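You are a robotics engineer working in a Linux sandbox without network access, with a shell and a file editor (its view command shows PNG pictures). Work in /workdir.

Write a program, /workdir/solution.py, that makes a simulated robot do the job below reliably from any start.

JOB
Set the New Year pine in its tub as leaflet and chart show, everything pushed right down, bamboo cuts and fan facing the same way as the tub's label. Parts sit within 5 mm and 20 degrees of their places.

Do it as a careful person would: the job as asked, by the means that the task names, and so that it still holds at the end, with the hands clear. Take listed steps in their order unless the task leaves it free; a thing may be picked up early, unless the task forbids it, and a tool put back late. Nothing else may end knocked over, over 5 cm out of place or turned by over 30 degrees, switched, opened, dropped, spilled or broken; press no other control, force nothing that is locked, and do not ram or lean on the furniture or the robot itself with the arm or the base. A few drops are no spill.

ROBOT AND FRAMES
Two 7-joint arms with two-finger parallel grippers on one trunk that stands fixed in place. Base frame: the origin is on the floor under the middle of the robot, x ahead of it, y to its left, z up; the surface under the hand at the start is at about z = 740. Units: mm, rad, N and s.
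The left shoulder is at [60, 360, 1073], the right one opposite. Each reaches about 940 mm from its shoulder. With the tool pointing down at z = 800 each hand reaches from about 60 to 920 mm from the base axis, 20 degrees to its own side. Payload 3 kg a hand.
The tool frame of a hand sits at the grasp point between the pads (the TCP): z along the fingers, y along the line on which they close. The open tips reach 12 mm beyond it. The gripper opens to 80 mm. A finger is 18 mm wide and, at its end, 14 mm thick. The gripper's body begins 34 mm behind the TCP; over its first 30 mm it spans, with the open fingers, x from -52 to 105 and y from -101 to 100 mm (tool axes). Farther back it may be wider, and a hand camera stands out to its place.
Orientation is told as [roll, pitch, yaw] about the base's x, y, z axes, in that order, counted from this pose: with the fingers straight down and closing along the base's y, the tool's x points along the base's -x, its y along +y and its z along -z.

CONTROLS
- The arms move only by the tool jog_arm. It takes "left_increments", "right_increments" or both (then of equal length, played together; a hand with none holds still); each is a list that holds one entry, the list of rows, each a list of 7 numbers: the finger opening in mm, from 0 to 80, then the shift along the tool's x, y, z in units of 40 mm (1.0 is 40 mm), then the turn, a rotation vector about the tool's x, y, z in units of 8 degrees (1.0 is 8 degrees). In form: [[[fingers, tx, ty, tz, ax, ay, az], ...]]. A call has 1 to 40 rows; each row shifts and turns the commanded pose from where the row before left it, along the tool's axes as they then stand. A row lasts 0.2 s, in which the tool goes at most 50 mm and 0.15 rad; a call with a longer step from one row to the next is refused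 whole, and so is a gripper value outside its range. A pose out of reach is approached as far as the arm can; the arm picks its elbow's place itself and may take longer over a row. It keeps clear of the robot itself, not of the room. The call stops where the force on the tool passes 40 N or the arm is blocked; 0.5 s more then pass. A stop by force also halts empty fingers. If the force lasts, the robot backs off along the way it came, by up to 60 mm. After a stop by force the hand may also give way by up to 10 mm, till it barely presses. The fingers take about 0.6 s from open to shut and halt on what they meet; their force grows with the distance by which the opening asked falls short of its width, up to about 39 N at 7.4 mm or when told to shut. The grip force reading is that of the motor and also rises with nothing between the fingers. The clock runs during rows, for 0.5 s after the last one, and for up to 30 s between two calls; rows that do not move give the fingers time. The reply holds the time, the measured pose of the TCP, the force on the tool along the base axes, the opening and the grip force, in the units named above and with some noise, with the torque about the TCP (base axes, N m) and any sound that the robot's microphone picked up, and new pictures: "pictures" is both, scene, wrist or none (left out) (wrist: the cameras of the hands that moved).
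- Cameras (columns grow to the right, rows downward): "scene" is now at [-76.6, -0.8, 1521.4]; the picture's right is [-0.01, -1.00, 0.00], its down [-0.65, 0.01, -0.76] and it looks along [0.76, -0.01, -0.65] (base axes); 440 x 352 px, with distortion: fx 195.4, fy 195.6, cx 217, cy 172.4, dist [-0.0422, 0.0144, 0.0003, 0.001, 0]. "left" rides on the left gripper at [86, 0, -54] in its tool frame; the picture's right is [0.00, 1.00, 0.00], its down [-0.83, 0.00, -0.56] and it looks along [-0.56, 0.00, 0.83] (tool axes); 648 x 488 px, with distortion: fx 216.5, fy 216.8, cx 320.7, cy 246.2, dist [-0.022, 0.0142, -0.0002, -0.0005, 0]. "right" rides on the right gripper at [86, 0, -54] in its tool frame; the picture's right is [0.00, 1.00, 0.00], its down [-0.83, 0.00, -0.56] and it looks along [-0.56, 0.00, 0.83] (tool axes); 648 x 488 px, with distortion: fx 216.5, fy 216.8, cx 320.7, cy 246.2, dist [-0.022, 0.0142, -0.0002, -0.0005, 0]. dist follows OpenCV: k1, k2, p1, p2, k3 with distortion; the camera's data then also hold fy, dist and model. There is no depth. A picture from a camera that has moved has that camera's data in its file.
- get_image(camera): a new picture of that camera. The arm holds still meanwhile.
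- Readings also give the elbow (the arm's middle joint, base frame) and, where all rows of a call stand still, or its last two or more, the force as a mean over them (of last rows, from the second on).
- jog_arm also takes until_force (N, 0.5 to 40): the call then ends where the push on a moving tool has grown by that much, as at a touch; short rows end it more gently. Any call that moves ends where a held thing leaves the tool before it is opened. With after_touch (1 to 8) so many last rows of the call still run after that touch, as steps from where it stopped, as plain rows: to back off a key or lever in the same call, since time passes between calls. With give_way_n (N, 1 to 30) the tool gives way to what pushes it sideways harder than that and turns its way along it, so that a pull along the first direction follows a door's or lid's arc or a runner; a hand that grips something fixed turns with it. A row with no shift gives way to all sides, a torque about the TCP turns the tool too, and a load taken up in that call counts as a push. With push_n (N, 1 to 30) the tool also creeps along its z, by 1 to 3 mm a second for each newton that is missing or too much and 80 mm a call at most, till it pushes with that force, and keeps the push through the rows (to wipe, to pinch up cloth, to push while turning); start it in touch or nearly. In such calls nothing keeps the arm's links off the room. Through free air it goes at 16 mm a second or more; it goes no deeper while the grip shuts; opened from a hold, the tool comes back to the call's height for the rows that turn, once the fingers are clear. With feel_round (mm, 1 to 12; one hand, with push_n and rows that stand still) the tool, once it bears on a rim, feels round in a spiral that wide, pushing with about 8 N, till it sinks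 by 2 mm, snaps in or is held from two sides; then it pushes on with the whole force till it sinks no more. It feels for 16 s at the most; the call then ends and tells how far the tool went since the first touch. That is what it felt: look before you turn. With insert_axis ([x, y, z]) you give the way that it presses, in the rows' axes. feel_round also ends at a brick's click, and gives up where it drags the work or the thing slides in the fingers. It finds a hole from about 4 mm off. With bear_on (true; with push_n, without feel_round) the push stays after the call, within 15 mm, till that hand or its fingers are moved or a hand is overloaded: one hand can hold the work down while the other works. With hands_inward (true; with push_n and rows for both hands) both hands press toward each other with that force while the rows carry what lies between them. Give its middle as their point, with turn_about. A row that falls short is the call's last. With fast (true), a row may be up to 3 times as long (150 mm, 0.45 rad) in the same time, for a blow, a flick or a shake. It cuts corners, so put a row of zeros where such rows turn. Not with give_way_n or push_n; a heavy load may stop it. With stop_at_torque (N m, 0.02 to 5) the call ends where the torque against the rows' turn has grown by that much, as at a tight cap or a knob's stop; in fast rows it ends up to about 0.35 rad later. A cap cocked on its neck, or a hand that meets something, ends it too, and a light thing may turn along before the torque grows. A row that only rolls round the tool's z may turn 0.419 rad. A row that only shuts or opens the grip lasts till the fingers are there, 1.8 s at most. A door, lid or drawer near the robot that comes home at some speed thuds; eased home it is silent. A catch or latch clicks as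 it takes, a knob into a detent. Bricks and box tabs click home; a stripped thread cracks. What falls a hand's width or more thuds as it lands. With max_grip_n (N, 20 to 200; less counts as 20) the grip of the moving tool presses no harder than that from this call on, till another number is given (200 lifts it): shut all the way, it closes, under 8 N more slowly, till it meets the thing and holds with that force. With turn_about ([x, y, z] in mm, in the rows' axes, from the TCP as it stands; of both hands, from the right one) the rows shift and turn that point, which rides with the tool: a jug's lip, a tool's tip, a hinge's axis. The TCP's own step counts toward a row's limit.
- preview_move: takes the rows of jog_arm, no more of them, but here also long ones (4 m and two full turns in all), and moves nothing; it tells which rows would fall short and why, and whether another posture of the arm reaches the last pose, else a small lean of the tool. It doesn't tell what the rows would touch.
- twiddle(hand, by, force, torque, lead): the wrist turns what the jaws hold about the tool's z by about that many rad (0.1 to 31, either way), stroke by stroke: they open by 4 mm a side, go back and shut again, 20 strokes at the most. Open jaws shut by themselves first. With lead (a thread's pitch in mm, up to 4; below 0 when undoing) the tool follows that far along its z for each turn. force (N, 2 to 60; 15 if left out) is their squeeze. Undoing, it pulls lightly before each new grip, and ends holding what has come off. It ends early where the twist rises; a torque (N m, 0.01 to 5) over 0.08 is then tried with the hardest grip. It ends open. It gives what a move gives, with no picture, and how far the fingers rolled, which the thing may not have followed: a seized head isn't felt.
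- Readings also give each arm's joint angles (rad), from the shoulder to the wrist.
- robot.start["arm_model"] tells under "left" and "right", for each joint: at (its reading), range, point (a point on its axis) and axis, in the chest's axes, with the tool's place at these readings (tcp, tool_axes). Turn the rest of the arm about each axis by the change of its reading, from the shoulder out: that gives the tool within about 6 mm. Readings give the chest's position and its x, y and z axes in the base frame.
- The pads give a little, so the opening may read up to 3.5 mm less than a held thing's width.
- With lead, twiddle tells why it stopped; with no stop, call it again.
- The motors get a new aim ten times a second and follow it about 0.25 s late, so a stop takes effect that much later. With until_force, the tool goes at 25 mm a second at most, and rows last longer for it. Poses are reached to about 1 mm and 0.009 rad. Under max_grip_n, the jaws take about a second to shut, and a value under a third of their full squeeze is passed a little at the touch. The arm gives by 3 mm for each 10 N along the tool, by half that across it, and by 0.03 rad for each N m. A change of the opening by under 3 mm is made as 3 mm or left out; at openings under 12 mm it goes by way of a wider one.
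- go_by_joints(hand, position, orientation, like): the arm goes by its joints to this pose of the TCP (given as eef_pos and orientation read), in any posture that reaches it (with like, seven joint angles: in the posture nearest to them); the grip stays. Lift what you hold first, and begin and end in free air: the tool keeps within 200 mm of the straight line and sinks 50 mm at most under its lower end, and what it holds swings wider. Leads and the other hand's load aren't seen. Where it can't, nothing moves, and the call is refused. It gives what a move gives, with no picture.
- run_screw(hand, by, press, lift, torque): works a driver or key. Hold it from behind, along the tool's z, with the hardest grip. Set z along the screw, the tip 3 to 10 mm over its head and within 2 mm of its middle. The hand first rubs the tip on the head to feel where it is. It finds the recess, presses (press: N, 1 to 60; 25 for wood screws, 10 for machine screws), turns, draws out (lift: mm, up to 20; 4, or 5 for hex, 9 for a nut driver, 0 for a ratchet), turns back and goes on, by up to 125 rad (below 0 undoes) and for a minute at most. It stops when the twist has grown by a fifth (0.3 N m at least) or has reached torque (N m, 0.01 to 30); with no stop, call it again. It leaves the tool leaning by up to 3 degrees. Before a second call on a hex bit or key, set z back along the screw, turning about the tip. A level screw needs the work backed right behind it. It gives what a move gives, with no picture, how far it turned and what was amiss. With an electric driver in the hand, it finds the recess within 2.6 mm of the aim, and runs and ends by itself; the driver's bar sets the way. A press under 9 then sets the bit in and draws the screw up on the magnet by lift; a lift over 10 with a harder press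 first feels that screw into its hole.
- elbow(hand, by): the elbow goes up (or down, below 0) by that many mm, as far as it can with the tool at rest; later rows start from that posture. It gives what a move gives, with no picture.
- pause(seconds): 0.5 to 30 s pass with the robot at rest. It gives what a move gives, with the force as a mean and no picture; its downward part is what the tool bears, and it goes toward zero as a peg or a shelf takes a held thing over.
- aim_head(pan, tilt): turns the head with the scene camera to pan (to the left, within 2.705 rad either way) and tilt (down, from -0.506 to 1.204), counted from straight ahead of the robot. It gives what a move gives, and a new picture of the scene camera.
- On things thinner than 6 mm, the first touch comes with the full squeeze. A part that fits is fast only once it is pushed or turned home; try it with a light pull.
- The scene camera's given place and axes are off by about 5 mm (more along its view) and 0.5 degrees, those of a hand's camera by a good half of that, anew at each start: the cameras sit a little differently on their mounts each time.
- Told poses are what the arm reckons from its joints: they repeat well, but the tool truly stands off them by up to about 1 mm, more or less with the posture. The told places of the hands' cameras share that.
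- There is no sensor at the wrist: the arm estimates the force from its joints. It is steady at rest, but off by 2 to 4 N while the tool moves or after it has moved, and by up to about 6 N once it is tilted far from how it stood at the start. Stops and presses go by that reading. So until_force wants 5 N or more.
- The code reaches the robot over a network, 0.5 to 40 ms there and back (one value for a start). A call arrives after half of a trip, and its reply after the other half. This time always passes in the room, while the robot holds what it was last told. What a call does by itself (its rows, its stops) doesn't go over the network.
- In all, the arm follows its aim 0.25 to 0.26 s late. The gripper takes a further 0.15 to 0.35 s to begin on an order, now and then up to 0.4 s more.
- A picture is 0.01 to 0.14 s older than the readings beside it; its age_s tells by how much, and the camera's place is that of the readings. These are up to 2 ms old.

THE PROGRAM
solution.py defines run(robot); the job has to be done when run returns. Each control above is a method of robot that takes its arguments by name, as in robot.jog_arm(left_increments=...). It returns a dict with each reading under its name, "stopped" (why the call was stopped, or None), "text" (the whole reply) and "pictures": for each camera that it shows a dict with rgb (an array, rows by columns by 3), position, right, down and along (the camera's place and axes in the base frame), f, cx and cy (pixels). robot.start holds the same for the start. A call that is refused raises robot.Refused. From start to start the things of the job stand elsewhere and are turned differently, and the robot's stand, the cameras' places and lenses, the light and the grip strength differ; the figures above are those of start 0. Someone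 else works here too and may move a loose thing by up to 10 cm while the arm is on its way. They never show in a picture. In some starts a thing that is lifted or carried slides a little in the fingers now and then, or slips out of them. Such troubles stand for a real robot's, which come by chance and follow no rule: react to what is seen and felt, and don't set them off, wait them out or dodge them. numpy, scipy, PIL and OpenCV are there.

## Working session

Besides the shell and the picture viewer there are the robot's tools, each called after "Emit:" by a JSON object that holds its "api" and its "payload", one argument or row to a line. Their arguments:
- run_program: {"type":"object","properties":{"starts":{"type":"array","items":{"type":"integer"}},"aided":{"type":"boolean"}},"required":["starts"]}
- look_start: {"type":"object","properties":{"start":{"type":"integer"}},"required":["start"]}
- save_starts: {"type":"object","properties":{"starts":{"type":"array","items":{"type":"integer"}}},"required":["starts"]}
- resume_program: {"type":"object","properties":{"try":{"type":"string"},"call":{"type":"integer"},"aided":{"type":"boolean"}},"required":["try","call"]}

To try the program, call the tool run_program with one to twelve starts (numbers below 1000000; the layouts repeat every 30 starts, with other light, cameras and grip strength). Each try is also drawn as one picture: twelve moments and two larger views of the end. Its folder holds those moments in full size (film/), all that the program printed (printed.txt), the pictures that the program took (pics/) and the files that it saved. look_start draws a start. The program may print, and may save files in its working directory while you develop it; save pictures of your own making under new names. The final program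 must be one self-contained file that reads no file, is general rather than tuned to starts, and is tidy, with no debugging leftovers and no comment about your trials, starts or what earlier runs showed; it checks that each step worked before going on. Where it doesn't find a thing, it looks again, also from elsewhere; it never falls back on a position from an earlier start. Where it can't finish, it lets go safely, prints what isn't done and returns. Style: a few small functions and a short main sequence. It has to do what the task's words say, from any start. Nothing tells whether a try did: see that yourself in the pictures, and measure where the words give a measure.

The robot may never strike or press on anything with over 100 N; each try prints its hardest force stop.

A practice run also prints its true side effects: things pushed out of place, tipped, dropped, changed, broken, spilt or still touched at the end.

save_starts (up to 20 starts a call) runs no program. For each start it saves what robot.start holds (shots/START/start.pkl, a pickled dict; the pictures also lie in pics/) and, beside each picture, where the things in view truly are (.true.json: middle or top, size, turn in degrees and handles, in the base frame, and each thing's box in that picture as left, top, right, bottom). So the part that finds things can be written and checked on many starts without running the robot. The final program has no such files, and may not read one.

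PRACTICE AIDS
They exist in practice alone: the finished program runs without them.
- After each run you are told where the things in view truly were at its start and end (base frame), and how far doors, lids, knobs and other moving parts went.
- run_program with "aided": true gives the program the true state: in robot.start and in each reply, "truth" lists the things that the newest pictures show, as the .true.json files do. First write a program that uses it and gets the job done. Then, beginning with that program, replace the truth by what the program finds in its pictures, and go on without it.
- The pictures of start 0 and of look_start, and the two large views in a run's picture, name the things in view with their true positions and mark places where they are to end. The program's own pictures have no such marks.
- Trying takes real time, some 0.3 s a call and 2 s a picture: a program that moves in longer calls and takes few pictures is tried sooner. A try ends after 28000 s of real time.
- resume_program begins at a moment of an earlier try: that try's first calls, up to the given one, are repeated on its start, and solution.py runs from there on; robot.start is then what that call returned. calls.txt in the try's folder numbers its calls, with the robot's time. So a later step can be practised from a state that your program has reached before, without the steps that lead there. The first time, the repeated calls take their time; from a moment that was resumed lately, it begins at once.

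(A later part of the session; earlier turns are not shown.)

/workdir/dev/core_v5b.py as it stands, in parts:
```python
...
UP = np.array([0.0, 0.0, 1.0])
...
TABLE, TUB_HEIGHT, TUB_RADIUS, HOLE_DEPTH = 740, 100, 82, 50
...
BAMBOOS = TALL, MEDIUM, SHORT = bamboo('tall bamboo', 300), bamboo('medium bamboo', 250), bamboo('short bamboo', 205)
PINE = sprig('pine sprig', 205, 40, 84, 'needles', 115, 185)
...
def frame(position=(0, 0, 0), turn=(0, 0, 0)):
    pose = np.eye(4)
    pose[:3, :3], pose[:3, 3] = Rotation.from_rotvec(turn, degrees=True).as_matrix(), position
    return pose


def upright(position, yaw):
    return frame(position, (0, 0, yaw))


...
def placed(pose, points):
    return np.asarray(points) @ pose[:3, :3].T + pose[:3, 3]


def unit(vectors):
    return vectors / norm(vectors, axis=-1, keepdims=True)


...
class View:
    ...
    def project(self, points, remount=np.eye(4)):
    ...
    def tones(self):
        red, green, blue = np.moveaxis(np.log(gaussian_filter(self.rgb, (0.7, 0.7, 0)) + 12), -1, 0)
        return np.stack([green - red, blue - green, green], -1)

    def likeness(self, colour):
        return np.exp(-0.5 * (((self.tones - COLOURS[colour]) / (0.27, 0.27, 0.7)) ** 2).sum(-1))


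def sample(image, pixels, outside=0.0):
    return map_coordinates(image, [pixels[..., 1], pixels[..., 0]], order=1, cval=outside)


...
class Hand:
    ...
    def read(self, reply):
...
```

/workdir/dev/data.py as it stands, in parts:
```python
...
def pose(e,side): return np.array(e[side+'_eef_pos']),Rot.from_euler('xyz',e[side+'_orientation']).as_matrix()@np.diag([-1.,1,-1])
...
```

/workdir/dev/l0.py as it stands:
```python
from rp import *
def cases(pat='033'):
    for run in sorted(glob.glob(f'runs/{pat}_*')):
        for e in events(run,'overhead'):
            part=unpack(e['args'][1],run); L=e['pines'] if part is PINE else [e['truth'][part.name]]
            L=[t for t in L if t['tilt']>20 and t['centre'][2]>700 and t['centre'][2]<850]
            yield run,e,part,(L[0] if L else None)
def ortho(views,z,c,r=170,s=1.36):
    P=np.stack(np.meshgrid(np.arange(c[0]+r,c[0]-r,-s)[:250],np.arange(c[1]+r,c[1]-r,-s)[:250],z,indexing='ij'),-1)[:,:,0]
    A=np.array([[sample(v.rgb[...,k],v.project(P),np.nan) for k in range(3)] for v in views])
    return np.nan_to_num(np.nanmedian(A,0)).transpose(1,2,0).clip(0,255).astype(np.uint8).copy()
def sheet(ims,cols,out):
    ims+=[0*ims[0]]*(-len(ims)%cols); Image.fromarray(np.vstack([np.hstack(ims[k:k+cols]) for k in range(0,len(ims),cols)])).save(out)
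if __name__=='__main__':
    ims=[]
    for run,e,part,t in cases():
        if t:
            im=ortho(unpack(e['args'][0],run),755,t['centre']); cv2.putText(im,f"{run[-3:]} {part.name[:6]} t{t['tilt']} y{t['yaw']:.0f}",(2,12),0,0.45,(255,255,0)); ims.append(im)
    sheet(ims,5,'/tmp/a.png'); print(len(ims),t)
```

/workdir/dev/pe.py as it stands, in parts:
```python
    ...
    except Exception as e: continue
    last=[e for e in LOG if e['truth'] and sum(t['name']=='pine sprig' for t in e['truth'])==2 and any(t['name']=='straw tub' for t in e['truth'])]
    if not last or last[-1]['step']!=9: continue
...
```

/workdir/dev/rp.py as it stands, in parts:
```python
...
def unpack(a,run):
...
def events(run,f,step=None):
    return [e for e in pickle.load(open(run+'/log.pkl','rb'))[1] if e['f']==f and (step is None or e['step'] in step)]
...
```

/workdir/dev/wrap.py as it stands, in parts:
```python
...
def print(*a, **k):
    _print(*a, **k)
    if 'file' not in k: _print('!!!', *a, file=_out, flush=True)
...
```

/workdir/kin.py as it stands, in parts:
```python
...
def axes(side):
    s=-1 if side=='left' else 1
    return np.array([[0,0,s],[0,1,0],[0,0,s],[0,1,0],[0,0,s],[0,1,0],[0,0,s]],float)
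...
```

View /tmp/a.png

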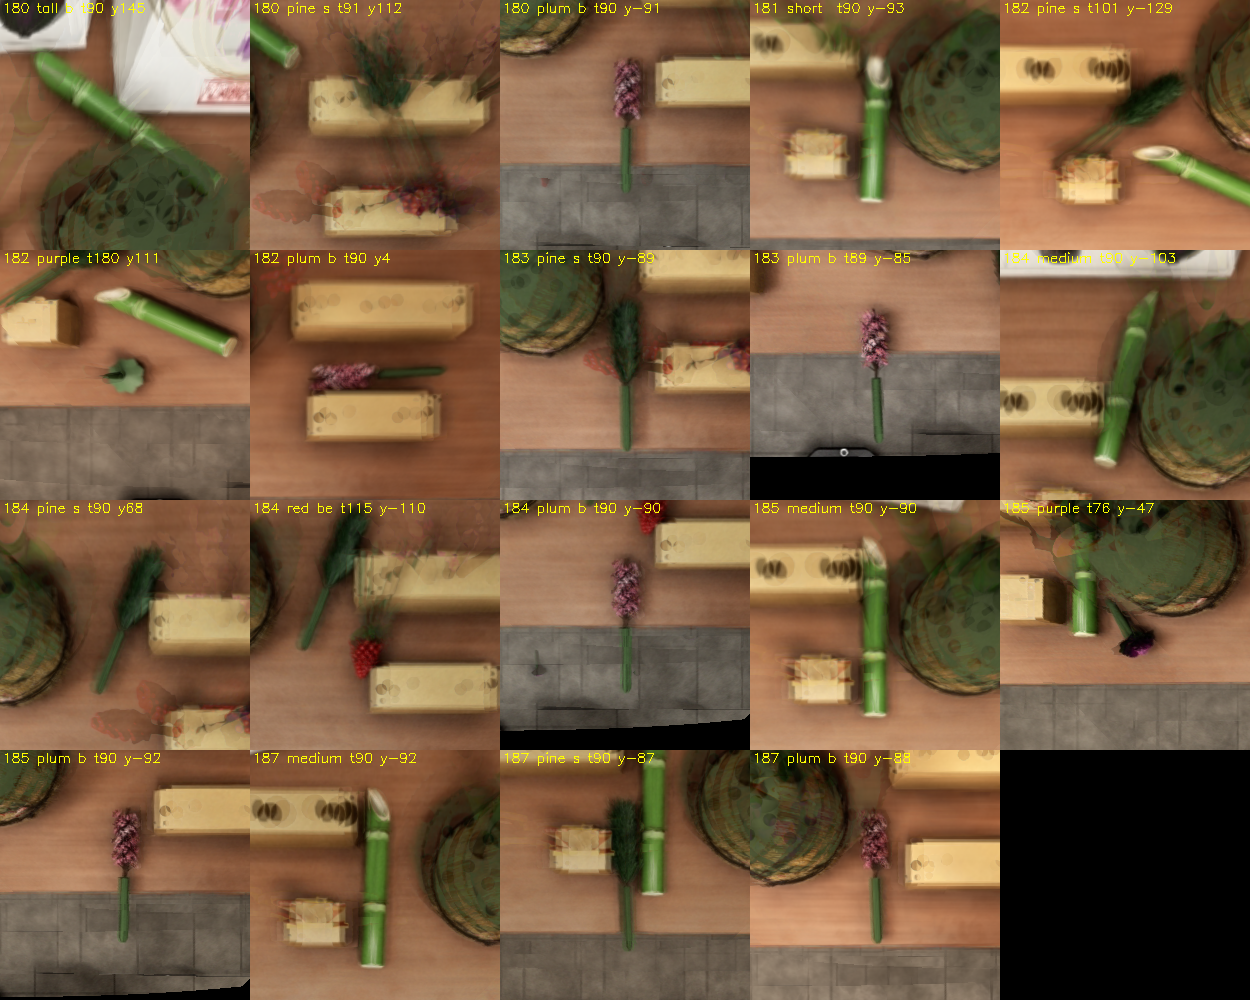

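```bash
cd /workdir && cat > dev/l1.py <<'EOF'
from l0 import *
def resemblance(views, part, feet, in_tub=False, axes=UP):
    bands = part.bands[in_tub:]
    scores = np.zeros((len(bands), len(feet)))
    for view in views:
        aside = unit(np.cross(axes, feet - view.pose[:3, 3]))[:, None]
        for score, (colour, low, high, half) in zip(scores, bands):
            image, line = view.likeness(colour), feet[:, None] + np.linspace(low, high, 6)[:, None] * axes[..., None, :]
            lanes = [(-half / 2, 0.5), (half / 2, 0.5)] + [(-half - 4, -0.4), (half + 4, -0.4)] * (half > 0 and not in_tub)
            score += sum(gain * sample(image, view.project(line + shift * aside)).mean(1) for shift, gain in lanes)
    return np.clip(scores / len(views), 0, 1).prod(0) ** (1 / len(bands))
def spot_fallen(views, part, tub):
    (colour, _, _, half), (tint, low, high, _) = part.bands[:2]
    part = part._replace(bands=[(colour, 8, part.shaft - 8, half), part.bands[1]])
    table = tub[2, 3] - TUB_HEIGHT
    plan = np.stack(np.meshgrid(np.arange(500, 950, 6.0), np.arange(-620, 620, 6.0), table + part.width / 2), -1).reshape(-1, 3)
    tinted = sum(sample(view.likeness(tint), view.project(plan)) for view in views) * (norm((plan - tub[:3, 3])[:, :2], axis=1) > TUB_RADIUS + 15)
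    turns = np.radians(np.arange(0, 360, 5))
    crowns = np.repeat(plan[np.argsort(-tinted)[:250]], len(turns), 0)
    feet = crowns - (low + high) / 2 * np.tile(np.c_[np.cos(turns), np.sin(turns), 0 * turns], (250, 1))
    ends, random = np.stack([feet, crowns], 1), np.random.default_rng(0)
    for spread in (8, 6, 4, 3, 2, 1, 0):
        score = resemblance(views, part, ends[:, 0], axes=unit(ends[:, 1] - ends[:, 0]))
        best = ends[np.argsort(-score)[:40]]
        ends = np.maximum(np.repeat(best, 50, 0) + random.normal(0, spread, (2000, 2, 3)), table * UP + [[-1e4,-1e4,half],[-1e4,-1e4,part.width/2-2]])
    foot, crown = best.mean(0) if 0 else best[0]
    return score.max(), foot, unit(crown - foot)
if __name__=='__main__':
    from multiprocessing import Pool
    C=list(cases())
    def one(k):
        run,e,part,t=C[k]; V=unpack(e['args'][0],run); tb=e['truth']['straw tub']; t0=time.process_time()
        s,f,a=spot_fallen(V,part,upright((*tb['centre'][:2],840),0)); m=f+a*part.length/2
        if t:
            d=m-t['centre']; return f"{run[-3:]} {part.name[:6]} {s:.2f} along {d@a:.0f} across {d@unit(np.cross(UP,a)):.1f} dz {d[2]-a[2]*(d@a):.1f} head {(np.degrees(np.arctan2(a[1],a[0]))-t['yaw'])%180-90:.1f} tilt {np.degrees(np.arccos(a[2])):.0f}/{t['tilt']} {time.process_time()-t0:.0f}s"
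        return f"{run[-3:]} {part.name[:6]} {s:.2f} NONE {m.round()}"
    R=Pool(4).map(one,range(len(C)))
    print(*[r for r in R if 'NONE' not in r],*[r for r in R if 'NONE' in r],sep='\n')
EOF
nproc; python -W ignore dev/l1.py
```

```text
2
180 tall b 0.58 along -26 across 1.4 dz 4.1 head 1.7 tilt 89/90 2s
180 pine s 0.22 along 194 across -31.8 dz -5.9 head -83.2 tilt 95/91 2s
180 plum b 0.36 along 3 across -0.6 dz 2.3 head 0.6 tilt 85/90 2s
181 short  0.64 along -25 across 1.6 dz 5.4 head 0.7 tilt 90/90 2s
182 pine s 0.15 along 125 across -231.6 dz 8.6 head 36.3 tilt 90/101 2s
182 purple 0.05 along 511 across -147.9 dz -115.2 head -65.6 tilt 81/180 2s
182 plum b 0.48 along 1 across 0.3 dz 3.4 head 1.1 tilt 82/90 2s
183 pine s 0.25 along 7 across -0.4 dz -1.7 head 1.0 tilt 90/90 2s
183 plum b 0.28 along -111 across 173.8 dz 0.4 head -3.4 tilt 90/89 2s
184 medium 0.75 along 35 across 1.1 dz 4.4 head -0.7 tilt 87/90 2s
184 pine s 0.23 along 19 across -0.4 dz 0.1 head 1.6 tilt 92/90 2s
184 red be 0.37 along 7 across 1.6 dz -0.1 head 3.6 tilt 108/115 2s
184 plum b 0.25 along 5 across 0.0 dz 1.5 head 2.5 tilt 87/90 2s
185 medium 0.70 along 10 across -1.6 dz 5.3 head -0.3 tilt 87/90 2s
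185 purple 0.36 along 0 across 0.0 dz 3.7 head -7.0 tilt 73/76 2s
185 plum b 0.29 along 4 across 1.9 dz 0.9 head 2.7 tilt 88/90 2s
187 medium 0.80 along -22 across -0.4 dz 6.7 head -0.8 tilt 90/90 2s
187 pine s 0.30 along 6 across -3.1 dz 2.5 head -3.4 tilt 88/90 2s
187 plum b 0.33 along -2 across -2.0 dz 2.8 head -1.4 tilt 87/90 2s
180 purple 0.08 NONE [ 833. -364.  762.]
180 red be 0.12 NONE [800.  48. 764.]
181 pine s 0.21 NONE [788.  69. 775.]
181 gold f 0.09 NONE [ 656. -278.  763.]
181 purple 0.10 NONE [ 796. -308.  784.]
181 red be 0.12 NONE [756. 115. 761.]
181 plum b 0.16 NONE [635.  85. 761.]
182 short  0.24 NONE [831. 269. 777.]
182 red be 0.13 NONE [787.  41. 769.]
183 medium 0.21 NONE [ 890. -267.  767.]
183 purple 0.08 NONE [ 831. -361.  753.]
183 red be 0.12 NONE [780.  29. 763.]
184 purple 0.08 NONE [ 833. -364.  754.]
185 pine s 0.21 NONE [ 819. -441.  787.]
185 red be 0.12 NONE [666. 133. 751.]
186 medium 0.23 NONE [ 837. -195.  785.]
186 pine s 0.20 NONE [851. -23. 776.]
186 purple 0.22 NONE [933. 192. 766.]
186 red be 0.17 NONE [893. 116. 780.]
186 plum b 0.15 NONE [669. -50. 770.]
187 purple 0.14 NONE [690. 152. 754.]
187 red be 0.10 NONE [713.  29. 773.]
```

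```bash
cd /workdir && cat > dev/l2.py <<'EOF'
from l1 import *
for run,e,part,t in cases():
    if not t or abs(t['tilt']-90)>3 or t['centre'][2]>765: continue
    V=unpack(e['args'][0],run); c=np.array(t['centre']); out=[]
    for h in (t['yaw']+90,t['yaw']-90):
        a=np.array([np.cos(np.radians(h)),np.sin(np.radians(h)),0]); f=c-a*part.length/2; r=[]
        for lo,hi in ((10,part.shaft-15),part.bands[1][1:3]):
            P=f+np.linspace(lo,hi,20)[:,None]*a; r.append(np.median([[sample(v.tones[...,k],v.project(P)).mean() for k in range(3)] for v in V],0))
        P=f+np.linspace(10,70,20)[:,None]*a+22*np.cross(UP,a); r.append(np.median([[sample(v.tones[...,k],v.project(P)).mean() for k in range(3)] for v in V],0))
        out.append(r)
    r=max(out,key=lambda r:r[0][0]+0.2*r[0][2]*(part is PINE))
    print(run[-3:],part.name[:6],*r)
EOF
python -W ignore dev/l2.py
```

```text
180 tall b [ 0.19 -0.47  4.98] [ 0.13 -0.43  4.52] [-0.02 -0.49  4.77]
180 plum b [ 0.25 -0.41  4.67] [-0.4   0.04  4.26] [-0.16 -0.15  4.56]
181 short  [ 0.21 -0.48  5.18] [ 0.18 -0.5   5.1 ] [-0.28 -0.33  4.21]
182 plum b [ 0.13 -0.52  4.21] [-0.56  0.01  4.14] [-0.44 -0.43  3.94]
183 pine s [ 0.24 -0.42  4.72] [ 0.3  -0.4   3.98] [-0.28 -0.22  4.94]
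183 plum b [ 0.1  -0.17  1.89] [-0.36  0.01  4.2 ] [-0.02 -0.03  1.72]
184 medium [ 0.28 -0.7   4.74] [ 0.26 -0.71  4.82] [-0.27 -0.47  4.25]
184 pine s [ 0.33 -0.44  4.06] [ 0.22 -0.44  4.55] [-0.25 -0.4   4.08]
184 plum b [ 0.19 -0.31  3.39] [-0.46  0.05  4.17] [-0.04 -0.07  3.29]
185 medium [ 0.23 -0.66  5.07] [ 0.2  -0.63  4.98] [-0.33 -0.36  4.12]
185 plum b [ 0.2  -0.43  4.28] [-0.51 -0.02  4.03] [-0.11 -0.14  4.14]
187 medium [ 0.21 -0.66  4.96] [ 0.17 -0.63  4.96] [-0.35 -0.36  4.2 ]
187 pine s [ 0.19 -0.48  4.61] [ 0.32 -0.58  3.89] [-0.25 -0.25  4.71]
187 plum b [ 0.19 -0.48  4.74] [-0.56 -0.02  4.06] [-0.33 -0.28  4.97]
```

```bash
cd /workdir && python - <<'EOF'
s=open('dev/l1.py').read()
s=s.replace("""    (colour, _, _, half), (tint, low, high, _) = part.bands[:2]
    part = part._replace(bands=[(colour, 8, part.shaft - 8, half), part.bands[1]])
""","""    half, (tint, low, high, wide) = part.bands[0][3], part.bands[1]
    tint = 'lit green' if tint in ('cane', 'needles') else tint
    part = part._replace(bands=[('lit green', 8, part.shaft - 8, half), (tint, low, high, wide)])
""")
s=s.replace("""table + part.width / 2), -1).reshape(-1, 3)
    tinted = sum(sample(view.likeness(tint), view.project(plan)) for view in views) * (norm((plan - tub[:3, 3])[:, :2], axis=1) > TUB_RADIUS + 15)
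""","""table + part.width / 2), -1)[:, :, 0]
    tinted = sum(sample(view.likeness(tint), view.project(plan)) for view in views)
    tinted = ((tinted - gaussian_filter(tinted, 4)) * (norm((plan - tub[:3, 3])[..., :2], axis=-1) > TUB_RADIUS + 15)).ravel(); plan = plan.reshape(-1, 3)
""")
s=s.replace("def resemblance","COLOURS['lit green']=(0.28,-0.52,4.4)\ndef resemblance",1)
open('dev/l1.py','w').write(s)
EOF
python -W ignore dev/l1.py
```

```text
180 tall b 0.43 along -32 across -0.2 dz 7.5 head 0.4 tilt 90/90 2s
180 pine s 0.36 along -238 across -1.4 dz -44.7 head 29.1 tilt 89/91 2s
180 plum b 0.54 along 3 across -0.8 dz 3.9 head 1.0 tilt 86/90 2s
181 short  0.46 along 47 across -0.4 dz 4.8 head -0.7 tilt 88/90 2s
182 pine s 0.54 along 3 across 0.0 dz 2.8 head -10.5 tilt 98/101 2s
182 purple 0.04 along 502 across -169.4 dz -112.2 head -63.5 tilt 81/180 2s
182 plum b 0.44 along 1 across 0.1 dz 3.0 head 0.9 tilt 83/90 2s
183 pine s 0.65 along 3 across -0.6 dz -0.1 head 0.2 tilt 90/90 2s
183 plum b 0.34 along 5 across -0.3 dz 2.6 head -1.3 tilt 85/89 2s
184 medium 0.46 along 10 across 0.1 dz 8.0 head -0.1 tilt 92/90 2s
184 pine s 0.62 along 2 across -2.1 dz 5.4 head -0.7 tilt 89/90 2s
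184 red be 0.45 along 7 across 0.1 dz -0.9 head 1.4 tilt 105/115 2s
184 plum b 0.39 along 5 across 0.2 dz 3.4 head 2.0 tilt 87/90 2s
185 medium 0.39 along 0 across 1.4 dz 11.1 head -0.2 tilt 89/90 2s
185 purple 0.40 along 1 across -0.4 dz 3.9 head -6.3 tilt 73/76 2s
185 plum b 0.43 along 5 across 2.3 dz 2.0 head 2.5 tilt 88/90 2s
187 medium 0.45 along -2 across -0.2 dz 9.3 head -0.5 tilt 89/90 2s
187 pine s 0.55 along 7 across 0.7 dz 4.5 head 0.7 tilt 88/90 2s
187 plum b 0.48 along 3 across -0.1 dz 6.0 head -0.1 tilt 85/90 2s
180 purple 0.08 NONE [ 789. -264.  794.]
180 red be 0.13 NONE [792.  40. 766.]
181 pine s 0.25 NONE [690. 105. 773.]
181 gold f 0.25 NONE [637. 156. 757.]
181 purple 0.08 NONE [ 799. -314.  779.]
181 red be 0.11 NONE [708. 101. 770.]
181 plum b 0.20 NONE [622.  51. 782.]
182 short  0.22 NONE [805. -48. 765.]
182 red be 0.15 NONE [789.  47. 770.]
183 medium 0.21 NONE [ 769. -110.  761.]
183 purple 0.07 NONE [ 831. -362.  753.]
183 red be 0.12 NONE [773.  20. 766.]
184 purple 0.08 NONE [ 835. -166.  769.]
185 pine s 0.24 NONE [684. 156. 754.]
185 red be 0.13 NONE [704.  95. 768.]
186 medium 0.20 NONE [ 738. -120.  768.]
186 pine s 0.21 NONE [721. -63. 794.]
186 purple 0.16 NONE [961. 190. 763.]
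186 red be 0.14 NONE [899. 124. 776.]
186 plum b 0.15 NONE [668. -41. 781.]
187 purple 0.13 NONE [681.  63. 774.]
187 red be 0.10 NONE [712.  38. 761.]
```

```bash
cd /workdir && cat > dev/l3.py <<'EOF'
from l1 import *
from scipy.ndimage import correlate1d
def fit_cut(views, part, pose, turn, leeway, W=4, th=0.3):
    angles, yaws = np.radians(np.arange(0, 360, 3)), np.arange(-turn, turn, 1.0)
    outward = -np.c_[np.cos(angles), np.sin(angles), 0 * angles][:, None] @ pose[:3, :3].T
    skin = placed(pose, (part.length + np.arange(-60 - leeway, leeway))[:, None] * UP) + 15 * outward
    green = sum(sample(view.likeness('cane'), view.project(skin)) * ((unit(view.pose[:3, 3] - skin) * outward).sum(-1) > th) for view in views)
    edges = correlate1d(green, [1]*W+[0]+[-1]*W)
    rims = np.rint(29 - 24 * np.cos(angles - np.radians(yaws)[:, None])).astype(int)
    scores = np.array([edges[np.arange(len(angles)), rims + shift].sum(1) for shift in range(2 * leeway + 1)])
    shift, k = np.unravel_index(scores.argmax(), scores.shape)
    return scores.max()/len(views), yaws[k], shift - leeway
if __name__=='__main__':
    for run,e,part,t in cases():
        if t and part in BAMBOOS:
            V=unpack(e['args'][0],run); c=np.array(t['centre']); s=run[-3:]+f" {t['yaw']}"
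            for h in (t['yaw']+90,t['yaw']-90):
                pose=upright(c+[1,1,0],h+0.5)@frame(turn=(0,90,0))@frame((0,0,-part.length/2+25))
                s+=f"  h{h}: {np.array(fit_cut(V,part,pose,180,70))}"
            print(s)
    D=[]
    for run in sorted(glob.glob('runs/032_*')):
        for e in events(run,'faced',(0,1,2)):
            V,part,pose=unpack(e['args'],run); t=e['truth'][part.name]
            D.append([yaw(e['result'])-t['yaw']-90]+[x for th in (0.3,0.45) for r in [fit_cut(V,part,pose,45,6,th=th)] for x in (yaw(pose)+r[1]-t['yaw']-90,r[2])])
    D=np.array(D); print(D.mean(0),D.std(0),abs(D).max(0),len(D))
EOF
python -W ignore dev/l3.py
```

```text
180 145.0  h235.0: [20.35 30.   24.  ]  h55.0: [ 37.12 -36.   -58.  ]
181 -93.0  h-3.0: [ 69.18  15.   -33.  ]  h-183.0: [32.97 52.   25.  ]
184 -103.0  h-13.0: [ 38.82 -55.   -30.  ]  h-193.0: [36.86  3.   16.  ]
185 -90.0  h0.0: [ 62.74  36.   -29.  ]  h-180.0: [ 50.47   6.   -59.  ]
187 -92.0  h-2.0: [ 80.42  41.   -29.  ]  h-182.0: [ 50.09 -10.   -56.  ]
[ 0.7   0.84 -2.19  0.54 -2.11] [1.13 1.26 0.46 1.27 0.39] [2.5 3.  3.  3.  3. ] 37
```

```bash
cd /workdir && cat > dev/l3.py <<'EOF'
from l1 import *
from scipy.ndimage import correlate1d
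def fit_cut(views, part, pose, turn, leeway, W=4, th=0.3, sc=0.25, a=29, b=24, f=0):
    angles, yaws = np.radians(np.arange(0, 360, 3)), np.arange(-turn, turn, 1.0)
    outward = -np.c_[np.cos(angles), np.sin(angles), 0 * angles][:, None] @ pose[:3, :3].T
    skin = placed(pose, np.arange(-leeway-10, part.length + leeway+10)[:, None] * UP) + 15 * outward
    green = sum(sample(np.clip(view.tones[...,0]/sc,-1,1), view.project(skin)) * ((unit(view.pose[:3, 3] - skin) * outward).sum(-1) > th) for view in views)
    edges = correlate1d(green, [1]*W+[0]+[-1]*W)[:,10:]
    rims = np.rint(part.length - a - b * np.cos(angles - np.radians(yaws)[:, None])).astype(int)
    scores = np.array([(edges[np.arange(len(angles)), rims + shift]-edges[:,shift]).sum(1) for shift in range(2 * leeway + 1)])
    shift, k = np.unravel_index(scores.argmax(), scores.shape)
    return scores.max()/len(views), yaws[k], shift - leeway
if __name__=='__main__':
    for run,e,part,t in cases():
        if t and part in BAMBOOS:
          for kw in ({},dict(W=7),dict(W=7,a=28,b=26)):
            V=unpack(e['args'][0],run); c=np.array(t['centre']); s=run[-3:]+f" {t['yaw']}"
            for h in (t['yaw']+90,t['yaw']-90):
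                pose=upright(c+[1,1,0],h+0.5)@frame(turn=(0,90,0))@frame((0,0,-part.length/2+25))
                s+=f"  h{h}: {np.array(fit_cut(V,part,pose,180,70,**kw))}"
            print(s)
    D=[]
    for run in sorted(glob.glob('runs/032_*')):
        for e in events(run,'faced',(0,1,2)):
            V,part,pose=unpack(e['args'],run); t=e['truth'][part.name]
            D.append([yaw(e['result'])-t['yaw']-90]+[x for kw in ({},dict(W=7),dict(W=7,a=28,b=26)) for r in [fit_cut(V,part,pose,45,6,**kw)] for x in (yaw(pose)+r[1]-t['yaw']-90,r[2])])
    D=np.array(D); print(D.mean(0),D.std(0),abs(D).max(0),len(D))
EOF
python -W ignore dev/l3.py
```

```text
180 145.0  h235.0: [ 106.41 -161.    -20.  ]  h55.0: [155.26 172.   -23.  ]
180 145.0  h235.0: [ 275.68 -157.    -19.  ]  h55.0: [389.05 170.   -24.  ]
180 145.0  h235.0: [ 295.86 -151.    -20.  ]  h55.0: [397.93 174.   -25.  ]
181 -93.0  h-3.0: [195.07 -26.   -24.  ]  h-183.0: [126.36   6.    26.  ]
181 -93.0  h-3.0: [487.22 -23.   -25.  ]  h-183.0: [336.38   7.    27.  ]
181 -93.0  h-3.0: [491.51 -19.   -25.  ]  h-183.0: [340.29   8.    28.  ]
184 -103.0  h-13.0: [186.93 -31.   -20.  ]  h-193.0: [109.43  -3.    20.  ]
184 -103.0  h-13.0: [472.55 -34.   -21.  ]  h-193.0: [291.06  -3.    21.  ]
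184 -103.0  h-13.0: [473.69 -32.   -21.  ]  h-193.0: [284.63  -1.    22.  ]
185 -90.0  h0.0: [220.87   7.   -22.  ]  h-180.0: [139.51  -6.    23.  ]
185 -90.0  h0.0: [539.19   7.   -22.  ]  h-180.0: [361.34   0.    23.  ]
185 -90.0  h0.0: [542.28   8.   -22.  ]  h-180.0: [355.33  -2.    24.  ]
187 -92.0  h-2.0: [244.34  20.   -24.  ]  h-182.0: [144.89  13.    26.  ]
187 -92.0  h-2.0: [589.24  25.   -25.  ]  h-182.0: [380.43   6.    26.  ]
187 -92.0  h-2.0: [595.37  26.   -25.  ]  h-182.0: [379.82   8.    27.  ]
[ 0.7   0.35 -3.76  0.32 -3.7  -0.65 -2.97] [1.13 1.14 0.43 1.07 0.46 1.51 0.37] [2.5 3.  4.  3.  4.  4.  4. ] 37
```

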